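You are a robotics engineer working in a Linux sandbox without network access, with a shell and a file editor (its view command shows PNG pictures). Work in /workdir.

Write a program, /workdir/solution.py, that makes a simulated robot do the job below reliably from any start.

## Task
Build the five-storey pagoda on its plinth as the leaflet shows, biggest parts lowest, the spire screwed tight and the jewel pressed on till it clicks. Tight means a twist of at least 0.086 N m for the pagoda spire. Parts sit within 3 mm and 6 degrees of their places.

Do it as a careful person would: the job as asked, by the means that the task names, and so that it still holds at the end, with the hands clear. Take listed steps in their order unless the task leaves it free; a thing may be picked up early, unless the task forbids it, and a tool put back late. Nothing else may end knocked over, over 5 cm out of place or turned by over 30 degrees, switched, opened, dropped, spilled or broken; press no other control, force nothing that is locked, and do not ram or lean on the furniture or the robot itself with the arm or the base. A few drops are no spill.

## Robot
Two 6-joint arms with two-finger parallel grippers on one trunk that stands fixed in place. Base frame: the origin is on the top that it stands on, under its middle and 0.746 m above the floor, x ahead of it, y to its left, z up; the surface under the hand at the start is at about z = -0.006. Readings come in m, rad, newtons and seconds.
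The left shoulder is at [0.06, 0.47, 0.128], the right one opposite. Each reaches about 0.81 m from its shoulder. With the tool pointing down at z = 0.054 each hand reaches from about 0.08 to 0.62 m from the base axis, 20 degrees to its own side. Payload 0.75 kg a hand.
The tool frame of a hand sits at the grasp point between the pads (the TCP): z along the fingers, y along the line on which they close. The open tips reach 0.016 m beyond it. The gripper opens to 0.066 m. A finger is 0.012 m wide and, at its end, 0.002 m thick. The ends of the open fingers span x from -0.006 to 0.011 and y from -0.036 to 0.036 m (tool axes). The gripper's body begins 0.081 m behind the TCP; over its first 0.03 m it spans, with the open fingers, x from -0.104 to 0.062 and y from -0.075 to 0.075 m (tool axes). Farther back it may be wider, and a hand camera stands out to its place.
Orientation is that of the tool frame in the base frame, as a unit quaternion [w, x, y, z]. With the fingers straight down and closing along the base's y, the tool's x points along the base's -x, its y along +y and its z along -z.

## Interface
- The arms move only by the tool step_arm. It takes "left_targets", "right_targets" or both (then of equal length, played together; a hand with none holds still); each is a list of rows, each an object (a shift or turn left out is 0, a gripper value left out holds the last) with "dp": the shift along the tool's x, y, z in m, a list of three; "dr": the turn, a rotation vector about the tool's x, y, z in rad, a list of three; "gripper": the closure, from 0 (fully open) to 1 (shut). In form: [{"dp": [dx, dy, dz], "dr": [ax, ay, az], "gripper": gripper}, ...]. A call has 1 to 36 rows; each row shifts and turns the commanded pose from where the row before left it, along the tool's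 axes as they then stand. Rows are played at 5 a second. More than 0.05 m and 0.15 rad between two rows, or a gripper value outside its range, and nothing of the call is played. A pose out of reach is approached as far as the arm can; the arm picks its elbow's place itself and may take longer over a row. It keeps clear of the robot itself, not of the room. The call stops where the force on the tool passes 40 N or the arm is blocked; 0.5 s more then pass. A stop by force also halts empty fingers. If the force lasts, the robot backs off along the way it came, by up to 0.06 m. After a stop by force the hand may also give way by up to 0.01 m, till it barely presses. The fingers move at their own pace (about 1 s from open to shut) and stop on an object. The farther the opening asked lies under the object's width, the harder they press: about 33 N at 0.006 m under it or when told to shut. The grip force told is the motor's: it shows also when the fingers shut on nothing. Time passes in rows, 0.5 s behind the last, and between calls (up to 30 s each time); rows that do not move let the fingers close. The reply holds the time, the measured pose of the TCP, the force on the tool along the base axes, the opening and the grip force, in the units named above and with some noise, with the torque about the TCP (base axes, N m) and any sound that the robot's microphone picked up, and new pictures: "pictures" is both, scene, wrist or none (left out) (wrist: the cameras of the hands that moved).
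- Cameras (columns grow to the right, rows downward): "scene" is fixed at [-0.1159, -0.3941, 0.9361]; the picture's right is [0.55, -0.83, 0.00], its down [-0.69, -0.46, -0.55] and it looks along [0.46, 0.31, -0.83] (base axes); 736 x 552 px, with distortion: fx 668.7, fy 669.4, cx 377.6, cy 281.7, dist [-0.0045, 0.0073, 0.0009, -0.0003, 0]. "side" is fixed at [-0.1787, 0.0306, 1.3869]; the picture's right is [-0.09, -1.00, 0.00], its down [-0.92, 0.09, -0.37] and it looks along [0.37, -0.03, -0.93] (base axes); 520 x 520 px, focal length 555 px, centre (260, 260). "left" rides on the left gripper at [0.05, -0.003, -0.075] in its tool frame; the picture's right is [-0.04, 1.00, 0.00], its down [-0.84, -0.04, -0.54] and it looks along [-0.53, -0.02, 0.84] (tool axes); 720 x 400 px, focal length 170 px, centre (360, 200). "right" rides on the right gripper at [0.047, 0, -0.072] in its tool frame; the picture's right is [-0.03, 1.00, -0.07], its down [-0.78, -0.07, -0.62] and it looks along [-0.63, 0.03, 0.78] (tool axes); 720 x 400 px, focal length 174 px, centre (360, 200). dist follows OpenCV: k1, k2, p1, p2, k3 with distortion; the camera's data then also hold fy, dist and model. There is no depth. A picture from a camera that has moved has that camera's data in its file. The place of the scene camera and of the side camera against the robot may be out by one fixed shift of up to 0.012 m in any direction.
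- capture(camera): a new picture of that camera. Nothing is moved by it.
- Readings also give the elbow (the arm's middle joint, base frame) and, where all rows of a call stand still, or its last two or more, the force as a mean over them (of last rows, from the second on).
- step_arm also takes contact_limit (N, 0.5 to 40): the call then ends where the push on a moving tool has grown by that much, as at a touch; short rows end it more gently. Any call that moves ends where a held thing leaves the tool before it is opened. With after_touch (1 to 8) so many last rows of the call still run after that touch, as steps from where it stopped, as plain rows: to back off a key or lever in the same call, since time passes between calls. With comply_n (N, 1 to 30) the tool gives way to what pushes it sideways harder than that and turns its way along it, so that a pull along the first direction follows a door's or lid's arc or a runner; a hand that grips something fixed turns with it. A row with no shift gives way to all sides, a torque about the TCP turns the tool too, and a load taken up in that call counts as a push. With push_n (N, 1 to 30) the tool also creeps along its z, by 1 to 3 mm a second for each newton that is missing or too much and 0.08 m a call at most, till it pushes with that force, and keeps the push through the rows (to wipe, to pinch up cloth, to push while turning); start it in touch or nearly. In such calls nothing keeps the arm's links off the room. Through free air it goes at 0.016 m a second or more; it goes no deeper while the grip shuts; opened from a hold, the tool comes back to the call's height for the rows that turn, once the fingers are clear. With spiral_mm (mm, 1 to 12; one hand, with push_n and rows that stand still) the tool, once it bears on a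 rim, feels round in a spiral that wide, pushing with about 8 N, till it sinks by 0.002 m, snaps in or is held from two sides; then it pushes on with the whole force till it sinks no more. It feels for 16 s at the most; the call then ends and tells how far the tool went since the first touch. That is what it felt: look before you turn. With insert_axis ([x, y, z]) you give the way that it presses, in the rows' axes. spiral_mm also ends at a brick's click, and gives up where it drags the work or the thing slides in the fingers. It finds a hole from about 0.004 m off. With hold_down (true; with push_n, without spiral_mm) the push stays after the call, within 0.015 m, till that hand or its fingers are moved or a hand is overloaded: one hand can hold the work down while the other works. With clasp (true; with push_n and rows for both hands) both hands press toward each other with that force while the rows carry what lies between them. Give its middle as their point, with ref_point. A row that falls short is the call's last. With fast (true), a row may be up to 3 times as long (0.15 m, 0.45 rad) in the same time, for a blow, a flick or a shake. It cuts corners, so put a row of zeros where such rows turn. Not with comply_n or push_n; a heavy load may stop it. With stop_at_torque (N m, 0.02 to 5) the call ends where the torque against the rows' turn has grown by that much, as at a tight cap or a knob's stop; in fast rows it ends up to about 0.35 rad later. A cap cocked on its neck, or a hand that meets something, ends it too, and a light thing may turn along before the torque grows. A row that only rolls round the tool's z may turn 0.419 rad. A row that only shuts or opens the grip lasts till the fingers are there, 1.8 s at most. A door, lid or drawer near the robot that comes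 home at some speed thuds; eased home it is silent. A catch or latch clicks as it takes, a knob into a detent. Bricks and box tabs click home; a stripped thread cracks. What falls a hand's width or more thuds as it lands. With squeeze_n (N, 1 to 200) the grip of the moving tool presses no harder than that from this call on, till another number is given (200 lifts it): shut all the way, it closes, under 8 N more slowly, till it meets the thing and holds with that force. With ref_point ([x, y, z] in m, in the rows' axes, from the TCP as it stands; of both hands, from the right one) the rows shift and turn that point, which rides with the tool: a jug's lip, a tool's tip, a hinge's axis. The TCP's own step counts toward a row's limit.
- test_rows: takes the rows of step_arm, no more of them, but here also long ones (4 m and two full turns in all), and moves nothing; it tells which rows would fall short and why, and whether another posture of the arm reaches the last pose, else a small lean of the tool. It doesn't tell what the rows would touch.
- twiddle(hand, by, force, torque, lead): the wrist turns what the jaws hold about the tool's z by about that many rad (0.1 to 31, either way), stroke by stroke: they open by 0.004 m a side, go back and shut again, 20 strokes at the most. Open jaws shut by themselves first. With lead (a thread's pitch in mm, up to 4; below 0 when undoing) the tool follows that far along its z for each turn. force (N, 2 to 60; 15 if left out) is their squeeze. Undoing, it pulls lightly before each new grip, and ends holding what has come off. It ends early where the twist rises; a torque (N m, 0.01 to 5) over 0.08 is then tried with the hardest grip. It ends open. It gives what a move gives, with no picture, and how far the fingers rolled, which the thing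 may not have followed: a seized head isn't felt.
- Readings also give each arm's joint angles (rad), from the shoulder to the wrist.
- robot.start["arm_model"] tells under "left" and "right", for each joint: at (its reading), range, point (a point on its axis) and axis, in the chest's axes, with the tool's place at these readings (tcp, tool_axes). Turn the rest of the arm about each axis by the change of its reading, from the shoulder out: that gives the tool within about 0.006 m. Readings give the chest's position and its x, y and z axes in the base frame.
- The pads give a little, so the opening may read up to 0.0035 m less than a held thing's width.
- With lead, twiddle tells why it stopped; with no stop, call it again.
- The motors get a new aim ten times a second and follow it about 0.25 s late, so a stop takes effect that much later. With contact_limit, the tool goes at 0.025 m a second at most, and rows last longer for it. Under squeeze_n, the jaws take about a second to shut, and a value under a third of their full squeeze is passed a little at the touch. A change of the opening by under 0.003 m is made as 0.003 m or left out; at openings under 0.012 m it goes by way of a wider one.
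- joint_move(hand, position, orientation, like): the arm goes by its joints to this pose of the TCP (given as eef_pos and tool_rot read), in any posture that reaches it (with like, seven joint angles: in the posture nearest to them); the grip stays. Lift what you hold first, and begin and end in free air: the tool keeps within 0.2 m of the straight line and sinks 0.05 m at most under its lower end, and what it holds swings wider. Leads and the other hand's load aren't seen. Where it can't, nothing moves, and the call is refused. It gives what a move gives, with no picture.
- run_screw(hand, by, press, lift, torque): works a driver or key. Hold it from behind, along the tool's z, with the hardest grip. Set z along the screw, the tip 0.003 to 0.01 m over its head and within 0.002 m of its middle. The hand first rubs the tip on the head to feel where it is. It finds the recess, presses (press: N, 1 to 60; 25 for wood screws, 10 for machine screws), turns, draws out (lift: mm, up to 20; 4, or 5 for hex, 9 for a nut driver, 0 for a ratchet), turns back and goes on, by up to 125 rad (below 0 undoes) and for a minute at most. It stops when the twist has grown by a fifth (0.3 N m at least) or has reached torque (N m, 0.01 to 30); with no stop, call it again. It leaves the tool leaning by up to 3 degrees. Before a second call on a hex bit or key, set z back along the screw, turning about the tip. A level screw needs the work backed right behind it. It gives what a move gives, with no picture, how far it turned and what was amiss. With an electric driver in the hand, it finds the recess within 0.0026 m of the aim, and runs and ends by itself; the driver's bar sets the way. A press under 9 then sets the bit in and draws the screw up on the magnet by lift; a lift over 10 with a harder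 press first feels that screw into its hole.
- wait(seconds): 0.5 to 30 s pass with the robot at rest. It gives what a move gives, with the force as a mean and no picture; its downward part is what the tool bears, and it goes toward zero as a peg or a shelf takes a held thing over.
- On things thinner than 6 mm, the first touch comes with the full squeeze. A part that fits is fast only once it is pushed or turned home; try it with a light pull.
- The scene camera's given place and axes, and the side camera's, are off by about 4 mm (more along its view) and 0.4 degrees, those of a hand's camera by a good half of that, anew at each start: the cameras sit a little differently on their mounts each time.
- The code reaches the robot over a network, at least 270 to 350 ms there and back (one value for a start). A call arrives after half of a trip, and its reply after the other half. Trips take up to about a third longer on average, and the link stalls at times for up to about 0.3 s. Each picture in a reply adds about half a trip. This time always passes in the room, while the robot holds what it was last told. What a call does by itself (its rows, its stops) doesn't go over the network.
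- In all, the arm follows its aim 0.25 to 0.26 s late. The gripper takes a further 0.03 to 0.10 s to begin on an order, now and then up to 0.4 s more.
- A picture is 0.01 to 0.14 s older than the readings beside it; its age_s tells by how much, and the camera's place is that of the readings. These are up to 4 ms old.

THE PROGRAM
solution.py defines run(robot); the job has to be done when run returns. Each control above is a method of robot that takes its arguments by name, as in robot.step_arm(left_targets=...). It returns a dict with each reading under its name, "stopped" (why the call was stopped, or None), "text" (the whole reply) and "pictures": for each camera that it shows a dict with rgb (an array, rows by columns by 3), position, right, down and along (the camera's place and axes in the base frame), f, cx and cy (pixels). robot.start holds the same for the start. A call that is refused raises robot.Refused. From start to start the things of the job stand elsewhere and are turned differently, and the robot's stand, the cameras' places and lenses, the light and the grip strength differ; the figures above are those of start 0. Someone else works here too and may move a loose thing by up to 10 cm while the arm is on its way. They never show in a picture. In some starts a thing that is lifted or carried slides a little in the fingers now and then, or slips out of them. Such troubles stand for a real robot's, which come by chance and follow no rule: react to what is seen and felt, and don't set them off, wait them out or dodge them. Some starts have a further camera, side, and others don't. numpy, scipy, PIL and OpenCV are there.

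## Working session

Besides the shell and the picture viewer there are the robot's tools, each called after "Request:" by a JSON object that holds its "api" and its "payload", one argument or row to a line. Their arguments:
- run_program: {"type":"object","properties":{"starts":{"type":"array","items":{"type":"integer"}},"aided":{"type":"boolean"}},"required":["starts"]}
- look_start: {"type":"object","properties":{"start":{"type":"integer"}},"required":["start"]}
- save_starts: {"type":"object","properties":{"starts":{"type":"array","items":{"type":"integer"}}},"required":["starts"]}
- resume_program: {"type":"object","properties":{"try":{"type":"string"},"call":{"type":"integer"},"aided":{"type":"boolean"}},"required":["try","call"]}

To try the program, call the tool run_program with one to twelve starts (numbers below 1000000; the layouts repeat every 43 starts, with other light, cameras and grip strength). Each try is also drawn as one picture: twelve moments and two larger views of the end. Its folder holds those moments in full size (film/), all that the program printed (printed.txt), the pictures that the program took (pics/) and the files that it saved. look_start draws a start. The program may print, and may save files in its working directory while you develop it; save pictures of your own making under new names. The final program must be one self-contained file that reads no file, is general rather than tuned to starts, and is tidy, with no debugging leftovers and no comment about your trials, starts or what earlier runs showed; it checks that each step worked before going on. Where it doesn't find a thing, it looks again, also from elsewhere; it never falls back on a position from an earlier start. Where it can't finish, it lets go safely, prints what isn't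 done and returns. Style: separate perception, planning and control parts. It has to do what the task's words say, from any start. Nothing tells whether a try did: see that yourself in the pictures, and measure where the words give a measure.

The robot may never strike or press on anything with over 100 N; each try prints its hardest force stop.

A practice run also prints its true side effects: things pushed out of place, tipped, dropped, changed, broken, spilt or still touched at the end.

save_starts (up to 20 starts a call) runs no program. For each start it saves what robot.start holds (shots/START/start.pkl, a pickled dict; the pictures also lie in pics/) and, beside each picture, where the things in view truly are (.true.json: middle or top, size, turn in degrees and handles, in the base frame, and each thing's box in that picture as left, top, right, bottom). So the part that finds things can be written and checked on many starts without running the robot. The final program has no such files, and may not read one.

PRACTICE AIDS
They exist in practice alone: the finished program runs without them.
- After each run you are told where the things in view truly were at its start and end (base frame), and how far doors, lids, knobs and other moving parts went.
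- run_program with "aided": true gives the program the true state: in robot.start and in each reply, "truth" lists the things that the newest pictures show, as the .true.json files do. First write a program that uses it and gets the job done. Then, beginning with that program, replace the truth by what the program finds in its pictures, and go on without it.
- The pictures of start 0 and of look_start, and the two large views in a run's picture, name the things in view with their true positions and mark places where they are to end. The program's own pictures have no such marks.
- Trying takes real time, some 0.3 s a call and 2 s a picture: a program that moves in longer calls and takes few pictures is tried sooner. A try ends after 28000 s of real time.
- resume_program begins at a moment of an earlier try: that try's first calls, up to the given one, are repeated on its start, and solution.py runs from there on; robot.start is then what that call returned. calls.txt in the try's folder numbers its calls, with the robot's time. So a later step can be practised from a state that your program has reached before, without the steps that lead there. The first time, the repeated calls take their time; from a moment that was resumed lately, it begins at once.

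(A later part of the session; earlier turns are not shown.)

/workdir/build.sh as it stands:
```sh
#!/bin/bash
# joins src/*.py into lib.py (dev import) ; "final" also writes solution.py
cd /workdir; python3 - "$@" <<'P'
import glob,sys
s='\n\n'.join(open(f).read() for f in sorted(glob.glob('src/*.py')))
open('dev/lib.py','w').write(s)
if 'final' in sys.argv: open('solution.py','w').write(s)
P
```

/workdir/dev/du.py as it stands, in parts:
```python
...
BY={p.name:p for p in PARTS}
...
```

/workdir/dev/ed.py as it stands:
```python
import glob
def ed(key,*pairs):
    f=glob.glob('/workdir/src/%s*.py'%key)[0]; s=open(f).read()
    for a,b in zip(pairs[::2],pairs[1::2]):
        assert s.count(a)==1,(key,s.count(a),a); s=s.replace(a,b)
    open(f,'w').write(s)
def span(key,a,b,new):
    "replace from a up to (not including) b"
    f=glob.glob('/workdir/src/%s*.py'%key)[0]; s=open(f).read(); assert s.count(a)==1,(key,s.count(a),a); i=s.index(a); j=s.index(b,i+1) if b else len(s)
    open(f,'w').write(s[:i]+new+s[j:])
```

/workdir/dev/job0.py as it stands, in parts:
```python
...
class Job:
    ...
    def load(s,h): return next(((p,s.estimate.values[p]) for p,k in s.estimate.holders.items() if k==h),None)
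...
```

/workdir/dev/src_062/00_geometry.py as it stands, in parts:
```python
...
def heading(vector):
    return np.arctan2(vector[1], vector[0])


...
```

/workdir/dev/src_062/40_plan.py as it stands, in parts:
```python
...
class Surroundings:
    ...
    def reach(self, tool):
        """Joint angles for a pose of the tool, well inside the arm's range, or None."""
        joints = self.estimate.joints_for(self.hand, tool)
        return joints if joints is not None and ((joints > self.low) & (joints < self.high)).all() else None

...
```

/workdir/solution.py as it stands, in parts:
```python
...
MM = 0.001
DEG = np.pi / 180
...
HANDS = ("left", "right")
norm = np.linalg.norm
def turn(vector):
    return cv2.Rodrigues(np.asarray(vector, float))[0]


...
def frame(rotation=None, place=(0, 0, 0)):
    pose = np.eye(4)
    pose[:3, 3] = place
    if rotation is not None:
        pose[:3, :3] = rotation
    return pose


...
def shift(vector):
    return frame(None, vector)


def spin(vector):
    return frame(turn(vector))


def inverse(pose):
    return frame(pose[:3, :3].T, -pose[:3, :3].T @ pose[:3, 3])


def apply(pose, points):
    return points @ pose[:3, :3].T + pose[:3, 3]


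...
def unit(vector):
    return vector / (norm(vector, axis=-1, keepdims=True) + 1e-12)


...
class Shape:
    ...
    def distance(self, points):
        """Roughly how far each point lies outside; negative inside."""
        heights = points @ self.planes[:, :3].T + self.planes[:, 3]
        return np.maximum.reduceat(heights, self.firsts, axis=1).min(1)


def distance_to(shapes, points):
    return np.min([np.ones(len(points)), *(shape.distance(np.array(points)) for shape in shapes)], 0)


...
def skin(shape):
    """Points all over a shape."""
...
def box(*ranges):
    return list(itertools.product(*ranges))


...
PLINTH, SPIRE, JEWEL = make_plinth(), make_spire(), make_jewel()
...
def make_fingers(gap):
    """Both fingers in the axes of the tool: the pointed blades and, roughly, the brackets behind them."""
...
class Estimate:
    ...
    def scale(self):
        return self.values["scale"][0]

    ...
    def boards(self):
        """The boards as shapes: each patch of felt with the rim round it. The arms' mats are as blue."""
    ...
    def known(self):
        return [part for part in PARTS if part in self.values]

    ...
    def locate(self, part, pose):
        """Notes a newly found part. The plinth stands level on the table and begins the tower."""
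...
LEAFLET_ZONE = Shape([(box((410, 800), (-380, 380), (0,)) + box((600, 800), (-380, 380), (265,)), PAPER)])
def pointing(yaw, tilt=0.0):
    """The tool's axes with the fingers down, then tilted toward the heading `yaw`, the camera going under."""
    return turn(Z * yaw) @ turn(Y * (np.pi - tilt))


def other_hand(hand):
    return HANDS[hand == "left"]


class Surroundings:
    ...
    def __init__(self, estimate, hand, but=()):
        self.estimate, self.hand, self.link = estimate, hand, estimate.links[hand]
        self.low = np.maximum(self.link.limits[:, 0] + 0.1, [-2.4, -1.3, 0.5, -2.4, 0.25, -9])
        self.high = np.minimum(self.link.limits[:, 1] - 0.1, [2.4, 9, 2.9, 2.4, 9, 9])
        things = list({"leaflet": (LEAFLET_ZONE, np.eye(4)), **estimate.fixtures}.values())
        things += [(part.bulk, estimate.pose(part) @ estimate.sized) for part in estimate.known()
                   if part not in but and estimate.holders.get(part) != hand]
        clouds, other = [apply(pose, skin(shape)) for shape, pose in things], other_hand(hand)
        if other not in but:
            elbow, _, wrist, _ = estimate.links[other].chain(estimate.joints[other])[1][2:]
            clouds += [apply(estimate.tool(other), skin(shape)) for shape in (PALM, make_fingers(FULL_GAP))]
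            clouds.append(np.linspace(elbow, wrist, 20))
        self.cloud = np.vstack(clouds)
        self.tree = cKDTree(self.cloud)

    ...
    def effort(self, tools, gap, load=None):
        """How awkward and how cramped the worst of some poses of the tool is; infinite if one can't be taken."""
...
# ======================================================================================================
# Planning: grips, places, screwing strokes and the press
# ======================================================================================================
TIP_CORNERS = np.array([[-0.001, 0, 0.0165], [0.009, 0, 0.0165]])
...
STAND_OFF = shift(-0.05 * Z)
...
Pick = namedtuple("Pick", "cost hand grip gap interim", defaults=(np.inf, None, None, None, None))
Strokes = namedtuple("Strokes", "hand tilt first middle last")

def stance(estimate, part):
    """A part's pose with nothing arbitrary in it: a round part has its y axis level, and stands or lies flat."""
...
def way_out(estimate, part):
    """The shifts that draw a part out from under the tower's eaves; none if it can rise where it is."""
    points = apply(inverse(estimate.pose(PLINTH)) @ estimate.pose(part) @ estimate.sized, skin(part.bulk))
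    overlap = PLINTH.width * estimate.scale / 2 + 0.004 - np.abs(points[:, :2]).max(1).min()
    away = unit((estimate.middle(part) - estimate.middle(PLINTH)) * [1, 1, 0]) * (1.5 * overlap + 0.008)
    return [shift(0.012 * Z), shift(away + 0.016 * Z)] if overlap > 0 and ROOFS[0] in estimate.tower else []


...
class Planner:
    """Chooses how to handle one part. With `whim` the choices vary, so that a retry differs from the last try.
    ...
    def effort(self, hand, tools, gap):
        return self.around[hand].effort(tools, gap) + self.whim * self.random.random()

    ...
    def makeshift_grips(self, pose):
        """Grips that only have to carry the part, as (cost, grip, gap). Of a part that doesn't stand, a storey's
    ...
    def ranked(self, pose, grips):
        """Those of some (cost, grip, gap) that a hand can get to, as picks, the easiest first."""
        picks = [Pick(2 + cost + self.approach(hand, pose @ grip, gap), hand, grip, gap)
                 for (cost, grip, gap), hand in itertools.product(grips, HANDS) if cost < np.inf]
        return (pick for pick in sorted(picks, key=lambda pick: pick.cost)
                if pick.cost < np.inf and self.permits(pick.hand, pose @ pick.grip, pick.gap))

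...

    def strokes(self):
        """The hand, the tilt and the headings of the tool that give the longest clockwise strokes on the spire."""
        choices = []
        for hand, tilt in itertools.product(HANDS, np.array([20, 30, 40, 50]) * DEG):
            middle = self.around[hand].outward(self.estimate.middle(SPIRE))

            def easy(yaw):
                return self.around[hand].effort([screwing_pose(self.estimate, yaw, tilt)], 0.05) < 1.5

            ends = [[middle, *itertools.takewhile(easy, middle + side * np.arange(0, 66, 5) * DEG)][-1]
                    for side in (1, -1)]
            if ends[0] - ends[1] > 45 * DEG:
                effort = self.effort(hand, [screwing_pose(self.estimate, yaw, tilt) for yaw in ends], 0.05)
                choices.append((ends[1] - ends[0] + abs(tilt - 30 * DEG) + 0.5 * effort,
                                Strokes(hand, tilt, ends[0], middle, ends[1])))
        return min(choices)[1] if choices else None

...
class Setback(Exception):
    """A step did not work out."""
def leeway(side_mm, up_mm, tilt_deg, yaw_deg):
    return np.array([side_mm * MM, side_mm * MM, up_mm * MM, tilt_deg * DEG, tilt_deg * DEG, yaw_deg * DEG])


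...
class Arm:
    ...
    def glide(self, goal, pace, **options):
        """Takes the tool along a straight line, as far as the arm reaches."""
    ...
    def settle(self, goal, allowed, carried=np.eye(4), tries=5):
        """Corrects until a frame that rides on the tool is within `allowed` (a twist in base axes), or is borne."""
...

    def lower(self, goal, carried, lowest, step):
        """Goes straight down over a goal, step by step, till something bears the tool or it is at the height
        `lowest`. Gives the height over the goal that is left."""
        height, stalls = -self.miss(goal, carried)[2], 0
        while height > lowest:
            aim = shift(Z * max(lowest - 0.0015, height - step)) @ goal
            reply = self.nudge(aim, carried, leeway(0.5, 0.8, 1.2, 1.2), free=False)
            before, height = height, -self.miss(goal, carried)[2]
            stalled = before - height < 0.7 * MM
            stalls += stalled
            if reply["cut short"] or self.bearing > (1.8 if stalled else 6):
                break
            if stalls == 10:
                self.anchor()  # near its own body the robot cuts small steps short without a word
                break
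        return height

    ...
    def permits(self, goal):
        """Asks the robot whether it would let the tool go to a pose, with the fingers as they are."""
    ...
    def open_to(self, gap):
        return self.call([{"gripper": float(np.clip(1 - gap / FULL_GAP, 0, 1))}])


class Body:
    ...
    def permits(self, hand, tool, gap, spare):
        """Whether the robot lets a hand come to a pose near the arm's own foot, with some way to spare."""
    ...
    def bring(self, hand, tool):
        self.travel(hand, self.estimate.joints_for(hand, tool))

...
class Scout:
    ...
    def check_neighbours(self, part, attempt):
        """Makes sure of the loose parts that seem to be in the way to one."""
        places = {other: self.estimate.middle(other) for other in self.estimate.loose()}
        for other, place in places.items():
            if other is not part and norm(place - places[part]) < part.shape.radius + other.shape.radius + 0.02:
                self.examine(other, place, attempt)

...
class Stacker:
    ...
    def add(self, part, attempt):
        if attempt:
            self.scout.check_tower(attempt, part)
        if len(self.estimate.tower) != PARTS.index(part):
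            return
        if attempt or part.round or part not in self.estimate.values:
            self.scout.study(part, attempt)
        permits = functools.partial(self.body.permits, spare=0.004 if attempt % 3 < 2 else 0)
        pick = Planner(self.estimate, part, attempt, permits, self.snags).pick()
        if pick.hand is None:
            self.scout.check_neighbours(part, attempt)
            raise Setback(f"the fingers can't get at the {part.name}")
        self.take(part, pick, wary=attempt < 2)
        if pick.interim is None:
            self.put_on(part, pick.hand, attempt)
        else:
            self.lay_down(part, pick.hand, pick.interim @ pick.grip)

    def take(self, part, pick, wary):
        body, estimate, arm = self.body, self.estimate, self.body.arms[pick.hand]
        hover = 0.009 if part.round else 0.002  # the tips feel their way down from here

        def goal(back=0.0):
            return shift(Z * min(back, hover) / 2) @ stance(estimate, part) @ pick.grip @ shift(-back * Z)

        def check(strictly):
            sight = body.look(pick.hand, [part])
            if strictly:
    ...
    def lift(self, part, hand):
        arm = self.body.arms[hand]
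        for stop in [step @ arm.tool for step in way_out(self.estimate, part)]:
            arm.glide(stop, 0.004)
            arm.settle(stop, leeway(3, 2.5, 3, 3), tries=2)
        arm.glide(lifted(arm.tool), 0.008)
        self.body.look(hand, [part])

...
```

View /workdir/view/s517.png

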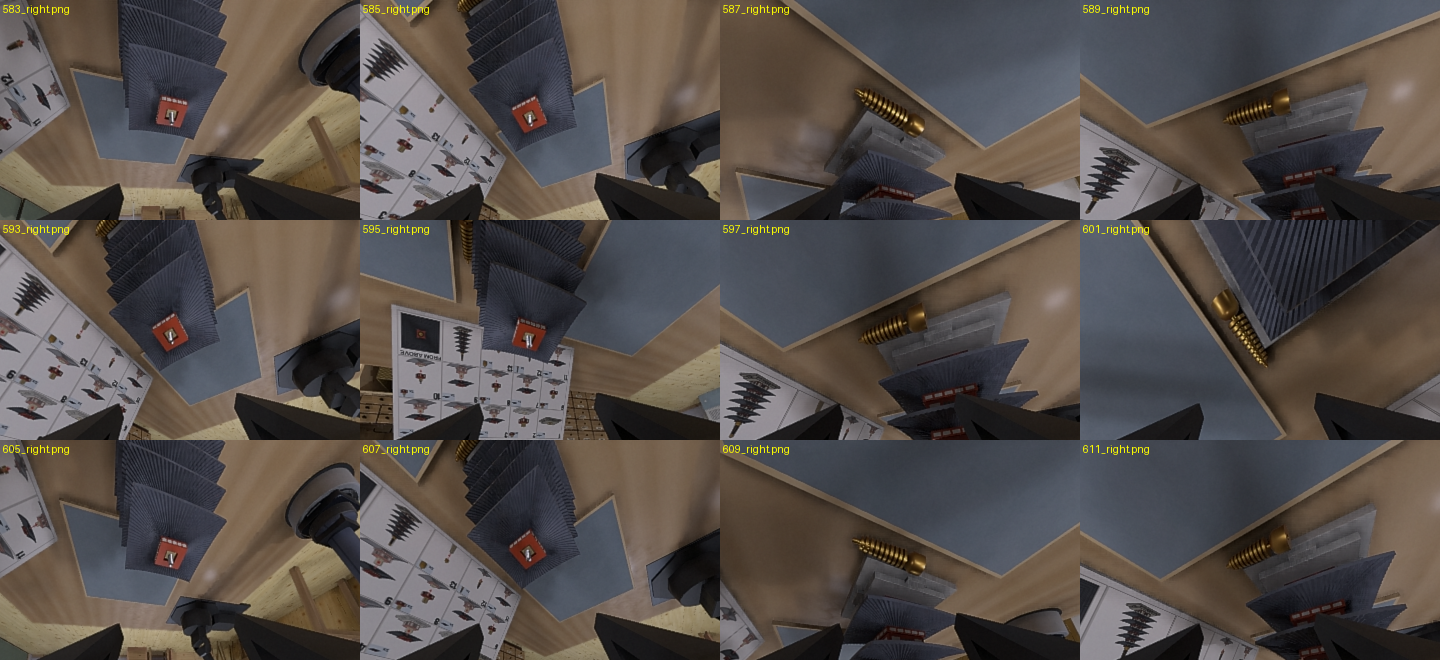

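```bash
cd /workdir && cd dev && cat > e5.py <<'E'
from ed import *
ed('40','''        things = list({"leaflet": (LEAFLET_ZONE, np.eye(4)), **estimate.fixtures}.values())
        things += [(part.bulk, estimate.pose(part) @ estimate.sized) for part in estimate.known()
                   if part not in but and estimate.holders.get(part) != hand]
        clouds, other = [apply(pose, skin(shape)) for shape, pose in things], other_hand(hand)
''','''        self.things = list({"leaflet": (LEAFLET_ZONE, np.eye(4)), **estimate.fixtures}.values())
        self.things += [(part.bulk, estimate.pose(part) @ estimate.sized) for part in estimate.known()
                        if part not in but and estimate.holders.get(part) != hand]
        clouds, other = [apply(pose, skin(shape)) for shape, pose in self.things], other_hand(hand)
''')
ed('45','# Planning: grips, places, screwing strokes and the press','# Planning: grips, places, shoves, screwing strokes and the press',
'''Strokes = namedtuple(''','''Shove = namedtuple("Shove", "cost hand stops")
Strokes = namedtuple(''',
'''    def strokes(self):
''','''    def slides_freely(self, points, step):
        """Whether the points of a part can slide by a step, staying off the table's rear and pushing on nothing."""
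        swept = np.linspace(points, points + step, 12)
        for shape, pose in self.around[HANDS[0]].things + [(board, np.eye(4)) for board in self.boards]:
            rooms = [shape.distance(moved).min() for moved in apply(np.linalg.inv(pose), swept)]
            if min(rooms) < min(0, rooms[0]) - MM:
                return False
        return step[0] > 0 or swept[..., 0].min() > 0.05

    def shoves(self, points, step):
        """The ways in which shut fingers can push the points of a part by a step, with room to spare at the tower."""
        middle = self.estimate.middle(self.part)
        astray = shift(0.008 * unit(self.estimate.middle(PLINTH) - middle) + 0.015 * Z)
        for yaw, tilt in box(np.arange(0, 360, 30) * DEG, np.arange(-60, 61, 20) * DEG):
            tool = frame(pointing(yaw, tilt), [*middle[:2], points[:, 2].min() + 3 * MM])
            tool = tool @ shift(-TIP_CORNERS[int(tilt > 0)])
            while make_fingers(0).distance(apply(inverse(tool), points)).min() < 4 * MM:
                tool = shift(-2 * MM * unit(step)) @ tool
            stops = [shift(gone) @ tool for gone in np.linspace(0, step, int(norm(step) / 0.02) + 2)]
            passed = [*stops, *astray @ stops, stops[0] @ STAND_OFF, stops[-1] @ STAND_OFF]
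            if tool[:3, 2] @ unit(step) > -0.2:
                yield from (Shove(self.effort(hand, passed, 0), hand, stops) for hand in HANDS)

    def shove(self):
        """A short push that takes the part well into a place where the fingers can get at it, or None."""
        pose = stance(self.estimate, self.part)
        points = apply(pose @ self.estimate.sized, skin(self.part.bulk))
        for length, yaw in box((0.04, 0.08, 0.13), self.random.permutation(24) * 15 * DEG):
            step = turn(Z * yaw) @ X * length
            if self.slides_freely(points, step):
                best, there = min(self.shoves(points, step), key=lambda shove: shove.cost), shift(0.7 * step) @ pose
                if (best.cost < np.inf and all(self.permits(best.hand, stop, 0) for stop in best.stops)
                        and any(self.ranked(there, self.makeshift_grips(there)))):
                    return best
        return None

    def strokes(self):
''')
ed('50','''    def lower(self, goal, carried, lowest, step):
''','''    def creep(self, stops, allowed):
        """Goes slowly through some poses, correcting at each."""
        for stop in stops:
            self.glide(stop, 0.004)
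            self.settle(stop, allowed, tries=2)

    def lower(self, goal, carried, lowest, step):
''')
ed('60','''        pick = Planner(self.estimate, part, attempt, permits, self.snags).pick()
        if pick.hand is None:
            self.scout.check_neighbours(part, attempt)
            raise Setback(f"the fingers can't get at the {part.name}")
''','''        planner = Planner(self.estimate, part, attempt, permits, self.snags)
        pick = planner.pick()
        if pick.hand is None:
            self.dislodge(part, planner, attempt)
            return
''','''    def take(self, part, pick, wary):
''','''    def dislodge(self, part, planner, attempt):
        """For a part that no grip gets at: makes sure of what is in the way, and later pushes it into the open."""
        shove = planner.shove() if attempt > 1 else None
        if shove is None:
            self.scout.check_neighbours(part, attempt)
            raise Setback(f"the fingers can't get at the {part.name}")
        arm, (first, *_, last) = self.body.arms[shove.hand], shove.stops
        arm.open_to(0)
        self.body.bring(shove.hand, first @ STAND_OFF)
        arm.creep([first @ shift(-0.01 * Z), *shove.stops], leeway(2, 1.5, 3, 3))
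        arm.glide(last @ STAND_OFF, 0.008)
        self.estimate.locate(part, last @ inverse(first) @ self.estimate.pose(part))

    def take(self, part, pick, wary):
''','''        for stop in [step @ arm.tool for step in way_out(self.estimate, part)]:
            arm.glide(stop, 0.004)
            arm.settle(stop, leeway(3, 2.5, 3, 3), tries=2)
''','''        arm.creep([step @ arm.tool for step in way_out(self.estimate, part)], leeway(3, 2.5, 3, 3))
''')
E
python3 e5.py && ../build.sh && awk 'length>120' ../src/*.py; cat > shv.py <<'E'
from rig import *
import gzip,re
from multiprocessing import Pool
def est(run,step):
    n=[l.split()[0] for l in open('/workdir/runs/%s/say.txt'%run) if 'STEP put the %s on 0'%step in l][0]
    px,(job,)=pickle.load(gzip.open('/workdir/runs/%s/c%03d.ck'%(run,int(n)))); return job.body.estimate
def beside(E,p,rng,gap):
    P=E.pose(PLINTH)
    for _ in range(200):
        side=P@spin(Z*rng.integers(4)*np.pi/2)
        yaw=rng.choice([90,270])+rng.normal()*3 if p is SPIRE else rng.uniform(0,360)
        R=turn(Z*yaw*DEG)@turn(Y*(94.4 if p is SPIRE else 90 if p is JEWEL else rng.choice([0,122]))*DEG)
        pts=p.shape.points*E.scale@R.T
        pose=side@frame(R,[PLINTH.width*E.scale/2+gap-pts[:,0].min(),rng.uniform(-.05,.05)-pts[:,1].mean(),-pts[:,2].min()])
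        if distance_to(E.boards(),apply(pose@E.sized,p.shape.points)).min()>0: return pose
def one(a):
    run,name,seed=a; p=BY[name]; E=est(run,name); rng=np.random.default_rng(seed); gap=[0,0.015][seed%2]
    E.locate(p,beside(E,p,rng,gap)); P=Planner(E,p,2); t=time.time(); k=P.pick()
    if k.hand: return name,gap,'pick',0
    s=P.shove(); return name,gap,'shove %.0f'%(100*norm((s.stops[-1]-s.stops[0])[:3,3])) if s else 'none',time.time()-t
if __name__=='__main__':
    jobs=[('059_start%d'%r,n,r*10+s) for r in (417,425,428,434,435,436,437,439,440,441,442) for n in ('spire','jewel','smallest storey') for s in range(3)]
    with Pool(2) as P: R=P.map(one,jobs,1)
    for k,v in sorted(Counter(r[:3] for r in R).items()): print(k,v)
    print('max s',max(r[3] for r in R))
E
time python3 shv.py
```

```text
Still running in the background as job /tmp/bash_jobs.1000/0f3fc6565fa3 (pid 19899).
```

```bash
cat /tmp/bash_jobs.1000/0f3fc6565fa3/stdout /tmp/bash_jobs.1000/0f3fc6565fa3/stderr | tail -30
```

```text
('jewel', 0, 'none') 13
('jewel', 0, 'pick') 9
('jewel', 0.015, 'none') 1
('jewel', 0.015, 'pick') 10
('smallest storey', 0, 'none') 12
('smallest storey', 0, 'pick') 10
('smallest storey', 0.015, 'none') 4
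('smallest storey', 0.015, 'pick') 7
('spire', 0, 'none') 22
('spire', 0.015, 'none') 10
('spire', 0.015, 'pick') 1
max s 57.22271943092346

real	15m51.644s
user	30m54.206s
sys	0m1.350s
```

```bash
cd /workdir/dev && cat > shv2.py <<'E'
from shv import *
for run,name,seed in ('059_start425','spire',4250),('059_start436','spire',4360),('059_start436','jewel',4362):
    p=BY[name]; E=est(run,name); rng=np.random.default_rng(seed); E.locate(p,beside(E,p,rng,0)); P=Planner(E,p,0)
    pose=stance(E,p); pts=apply(pose@E.sized,skin(p.bulk)); out=heading(E.middle(p)-E.middle(PLINTH))/DEG
    print(name,E.middle(PLINTH),'out %.0f'%out,len(pts),P.pick().hand)
    for yaw in range(0,360,30):
        step=turn(Z*yaw*DEG)@X*.08
        if P.slides_freely(pts,step):
            S=list(P.shoves(pts,step)); there=shift(.7*step)@pose
            A=lambda f:sum(P.around[s.hand].effort(f(s),0)<np.inf for s in S)
            ast=shift(0.008 * unit(E.middle(PLINTH) - E.middle(p)) + 0.015 * Z)
            print('  ',yaw,len(S),'reach',sum(P.around[s.hand].reach(s.stops[0]) is not None for s in S),'first',A(lambda s:s.stops[:1]),'all',A(lambda s:s.stops),'astray',A(lambda s:ast@s.stops),'ok',sum(s.cost<np.inf for s in S),'takeable',any(P.ranked(there,P.makeshift_grips(there))))
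E
python3 shv2.py
```

```text
spire [0.31 0.08 0.01] out 87 300 None
   0 116 reach 68 first 0 all 0 astray 1 ok 0 takeable False
   30 116 reach 68 first 0 all 0 astray 0 ok 0 takeable True
   60 116 reach 68 first 0 all 0 astray 0 ok 0 takeable True
   90 116 reach 68 first 0 all 0 astray 0 ok 0 takeable True
   120 116 reach 67 first 0 all 0 astray 0 ok 0 takeable True
   150 116 reach 61 first 0 all 0 astray 0 ok 0 takeable True
spire [ 0.35 -0.06  0.01] out 104 300 None
   30 116 reach 85 first 0 all 0 astray 0 ok 0 takeable False
   180 116 reach 56 first 0 all 0 astray 2 ok 0 takeable True
jewel [ 0.35 -0.06  0.01] out 20 236 None
   0 116 reach 64 first 0 all 0 astray 0 ok 0 takeable True
   30 116 reach 64 first 0 all 0 astray 0 ok 0 takeable True
   60 116 reach 64 first 0 all 0 astray 0 ok 0 takeable True
   90 116 reach 52 first 0 all 0 astray 0 ok 0 takeable True
   300 116 reach 59 first 0 all 0 astray 0 ok 0 takeable False
   330 116 reach 61 first 0 all 0 astray 0 ok 0 takeable False
```

```bash
cd /workdir/dev && cat > e6.py <<'E'
from ed import *
span('45','    def shoves(self','    def strokes(self)','''    def shoves(self, points, step):
        """The ways in which shut fingers can push the points of a part by a step, with room to spare at the tower."""
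        middle, way = self.estimate.middle(self.part), unit(step)
        astray = shift(0.006 * unit(self.estimate.middle(PLINTH) - middle) + 0.008 * Z)
        for yaw, tilt in box(np.arange(0, 360, 15) * DEG, np.array([-30, 0, 30, 42, 52]) * DEG):
            rotation = pointing(heading(way) + yaw, tilt)
            height = points[:, 2].min() + 3 * MM + np.ptp(TIP_CORNERS @ rotation[2]) / 2
            tool = frame(rotation, [*middle[:2], height]) @ shift(-TIP_CORNERS.mean(0))
            if rotation[:, 2] @ way < -0.25:  # leaning over the part, the fingers would ride up on it
                continue
            while make_fingers(0).distance(apply(inverse(tool), points)).min() < 4 * MM:
                tool = shift(-2 * MM * way) @ tool
            stops = [shift(gone) @ tool for gone in np.linspace(0, step, int(norm(step) / 0.02) + 2)]
            passed = [*stops, *astray @ stops, stops[0] @ STAND_OFF, stops[-1] @ STAND_OFF]
            yield from (Shove(self.effort(hand, passed, 0), hand, stops) for hand in HANDS
                        if self.effort(hand, [tool], 0) < np.inf)

    def shove(self):
        """A short push that takes the part well into a place where the fingers can get at it."""
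        pose = stance(self.estimate, self.part)
        points = apply(pose @ self.estimate.sized, skin(self.part.bulk))
        for length, yaw in box((0.05, 0.09, 0.13, 0.17), self.random.permutation(24) * 15 * DEG):
            step = turn(Z * yaw) @ self.estimate.pose(PLINTH)[:3, 0] * length
            if self.slides_freely(points, step):
                best = min(self.shoves(points, step), key=lambda shove: shove.cost, default=Shove())
                there = shift(step - 0.02 * unit(step)) @ pose
                if (best.cost < np.inf and all(self.permits(best.hand, stop, 0) for stop in best.stops)
                        and any(self.ranked(there, self.makeshift_grips(there)))):
                    return best
        return Shove()

''')
ed('45','Shove = namedtuple("Shove", "cost hand stops")','Shove = namedtuple("Shove", "cost hand stops", defaults=(np.inf, None, None))')
ed('60','''        shove = planner.shove() if attempt > 1 else None
        if shove is None:
''','''        shove = planner.shove() if attempt > 1 else Shove()
        if shove.hand is None:
''')
E
python3 e6.py && ../build.sh && awk 'length>120' ../src/*.py; cat > shv2.py <<'E'
from shv import *
def one(a):
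    run,name,seed=a
    p=BY[name]; E=est(run,name); rng=np.random.default_rng(seed); E.locate(p,beside(E,p,rng,0)); P=Planner(E,p,0)
    pose=stance(E,p); pts=apply(pose@E.sized,skin(p.bulk)); out=heading(E.middle(p)-E.middle(PLINTH))/DEG
    r='%s %s out %.0f:'%(name,E.middle(PLINTH)[:2],out)
    for yaw in range(0,360,15):
        step=turn(Z*yaw*DEG)@E.pose(PLINTH)[:3,0]*.09
        if P.slides_freely(pts,step):
            S=list(P.shoves(pts,step))
            if S: r+=' [%.0f first %d all %d ok %d]'%(heading(step)/DEG,len(S),sum(P.around[s.hand].effort(s.stops,0)<np.inf for s in S),sum(s.cost<np.inf for s in S))
    return r
with Pool(2) as P: print(*P.map(one,[('059_start%d'%r,n,r*10) for r in (417,425,434,436,439) for n in ('spire','jewel')]),sep='\n')
E
time python3 shv2.py
```

```text
spire [0.38 0.06] out 167:
jewel [0.38 0.06] out 162: [-79 first 14 all 8 ok 4]
spire [0.31 0.08] out 87: [170 first 9 all 4 ok 4] [-10 first 7 all 4 ok 4]
jewel [0.31 0.08] out 85: [171 first 5 all 4 ok 4] [-9 first 5 all 4 ok 4]
spire [ 0.31 -0.1 ] out 59: [155 first 5 all 1 ok 0] [170 first 10 all 6 ok 3] [-10 first 8 all 6 ok 4]
jewel [ 0.31 -0.1 ] out 55: [154 first 6 all 5 ok 4] [169 first 7 all 4 ok 2] [-11 first 6 all 4 ok 2] [4 first 3 all 3 ok 2]
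spire [ 0.35 -0.06] out 104: [3 first 20 all 3 ok 3] [-177 first 7 all 3 ok 3]
jewel [ 0.35 -0.06] out 107: [3 first 6 all 4 ok 2] [18 first 3 all 2 ok 2] [-177 first 6 all 4 ok 2]
spire [ 0.34 -0.01] out -76: [5 first 7 all 5 ok 4] [-175 first 11 all 6 ok 4]
jewel [ 0.34 -0.01] out -74: [4 first 6 all 5 ok 4] [-176 first 7 all 4 ok 4] [-161 first 4 all 2 ok 1]
real	0m10.345s
user	0m18.850s
sys	0m0.092s
```

```bash
cd /workdir && ls && cmp solution.py dev/final_062.py && echo same && wc -l solution.py && ls -d */ | head -30
```

```text
build.sh
dev
pics
runs
shots
solution.py
src
start0
tools_sheet.py
view
same
2320 solution.py
dev/
pics/
runs/
shots/
src/
start0/
view/
```

```bash
cd /workdir && diff -r src dev/src_062 | head -300; find . -maxdepth 2 -name '062*' | head -30
```

```text
diff -r src/40_plan.py dev/src_062/40_plan.py
29,32c29,32
<         self.things = list({"leaflet": (LEAFLET_ZONE, np.eye(4)), **estimate.fixtures}.values())
<         self.things += [(part.bulk, estimate.pose(part) @ estimate.sized) for part in estimate.known()
<                         if part not in but and estimate.holders.get(part) != hand]
<         clouds, other = [apply(pose, skin(shape)) for shape, pose in self.things], other_hand(hand)
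---
>         things = list({"leaflet": (LEAFLET_ZONE, np.eye(4)), **estimate.fixtures}.values())
>         things += [(part.bulk, estimate.pose(part) @ estimate.sized) for part in estimate.known()
>                    if part not in but and estimate.holders.get(part) != hand]
>         clouds, other = [apply(pose, skin(shape)) for shape, pose in things], other_hand(hand)
diff -r src/45_grips.py dev/src_062/45_grips.py
2c2
< # Planning: grips, places, shoves, screwing strokes and the press
---
> # Planning: grips, places, screwing strokes and the press
14d13
< Shove = namedtuple("Shove", "cost hand stops", defaults=(np.inf, None, None))
233,272d231
< 
<     def slides_freely(self, points, step):
<         """Whether the points of a part can slide by a step, staying off the table's rear and pushing on nothing."""
<         swept = np.linspace(points, points + step, 12)
<         for shape, pose in self.around[HANDS[0]].things + [(board, np.eye(4)) for board in self.boards]:
<             rooms = [shape.distance(moved).min() for moved in apply(np.linalg.inv(pose), swept)]
<             if min(rooms) < min(0, rooms[0]) - MM:
<                 return False
<         return step[0] > 0 or swept[..., 0].min() > 0.05
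< 
<     def shoves(self, points, step):
<         """The ways in which shut fingers can push the points of a part by a step, with room to spare at the tower."""
<         middle, way = self.estimate.middle(self.part), unit(step)
<         astray = shift(0.006 * unit(self.estimate.middle(PLINTH) - middle) + 0.008 * Z)
<         for yaw, tilt in box(np.arange(0, 360, 15) * DEG, np.array([-30, 0, 30, 42, 52]) * DEG):
<             rotation = pointing(heading(way) + yaw, tilt)
<             height = points[:, 2].min() + 3 * MM + np.ptp(TIP_CORNERS @ rotation[2]) / 2
<             tool = frame(rotation, [*middle[:2], height]) @ shift(-TIP_CORNERS.mean(0))
<             if rotation[:, 2] @ way < -0.25:  # leaning over the part, the fingers would ride up on it
<                 continue
<             while make_fingers(0).distance(apply(inverse(tool), points)).min() < 4 * MM:
<                 tool = shift(-2 * MM * way) @ tool
<             stops = [shift(gone) @ tool for gone in np.linspace(0, step, int(norm(step) / 0.02) + 2)]
<             passed = [*stops, *astray @ stops, stops[0] @ STAND_OFF, stops[-1] @ STAND_OFF]
<             yield from (Shove(self.effort(hand, passed, 0), hand, stops) for hand in HANDS
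<                         if self.effort(hand, [tool], 0) < np.inf)
< 
<     def shove(self):
<         """A short push that takes the part well into a place where the fingers can get at it."""
<         pose = stance(self.estimate, self.part)
<         points = apply(pose @ self.estimate.sized, skin(self.part.bulk))
<         for length, yaw in box((0.05, 0.09, 0.13, 0.17), self.random.permutation(24) * 15 * DEG):
<             step = turn(Z * yaw) @ self.estimate.pose(PLINTH)[:3, 0] * length
<             if self.slides_freely(points, step):
<                 best = min(self.shoves(points, step), key=lambda shove: shove.cost, default=Shove())
<                 there = shift(step - 0.02 * unit(step)) @ pose
<                 if (best.cost < np.inf and all(self.permits(best.hand, stop, 0) for stop in best.stops)
<                         and any(self.ranked(there, self.makeshift_grips(there)))):
<                     return best
<         return Shove()
diff -r src/50_control.py dev/src_062/50_control.py
177,182d176
<     def creep(self, stops, allowed):
<         """Goes slowly through some poses, correcting at each."""
<         for stop in stops:
<             self.glide(stop, 0.004)
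<             self.settle(stop, allowed, tries=2)
< 
diff -r src/60_job.py dev/src_062/60_job.py
195,196c195
<         planner = Planner(self.estimate, part, attempt, permits, self.snags)
<         pick = planner.pick()
---
>         pick = Planner(self.estimate, part, attempt, permits, self.snags).pick()
198,199c197,198
<             self.dislodge(part, planner, attempt)
<             return
---
>             self.scout.check_neighbours(part, attempt)
>             raise Setback(f"the fingers can't get at the {part.name}")
206,218d204
<     def dislodge(self, part, planner, attempt):
<         """For a part that no grip gets at: makes sure of what is in the way, and later pushes it into the open."""
<         shove = planner.shove() if attempt > 1 else Shove()
<         if shove.hand is None:
<             self.scout.check_neighbours(part, attempt)
<             raise Setback(f"the fingers can't get at the {part.name}")
<         arm, (first, *_, last) = self.body.arms[shove.hand], shove.stops
<         arm.open_to(0)
<         self.body.bring(shove.hand, first @ STAND_OFF)
<         arm.creep([first @ shift(-0.01 * Z), *shove.stops], leeway(2, 1.5, 3, 3))
<         arm.glide(last @ STAND_OFF, 0.008)
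<         self.estimate.locate(part, last @ inverse(first) @ self.estimate.pose(part))
< 
265c251,253
<         arm.creep([step @ arm.tool for step in way_out(self.estimate, part)], leeway(3, 2.5, 3, 3))
---
>         for stop in [step @ arm.tool for step in way_out(self.estimate, part)]:
>             arm.glide(stop, 0.004)
>             arm.settle(stop, leeway(3, 2.5, 3, 3), tries=2)
./runs/062_start545
./runs/062_start522
./runs/062_start517
./runs/062_start520
./runs/062_start515
./runs/062_start514
./runs/062_start513
./runs/062_start512
./runs/062_start519
./runs/062_start521
./runs/062_start516
./runs/062_start518
```

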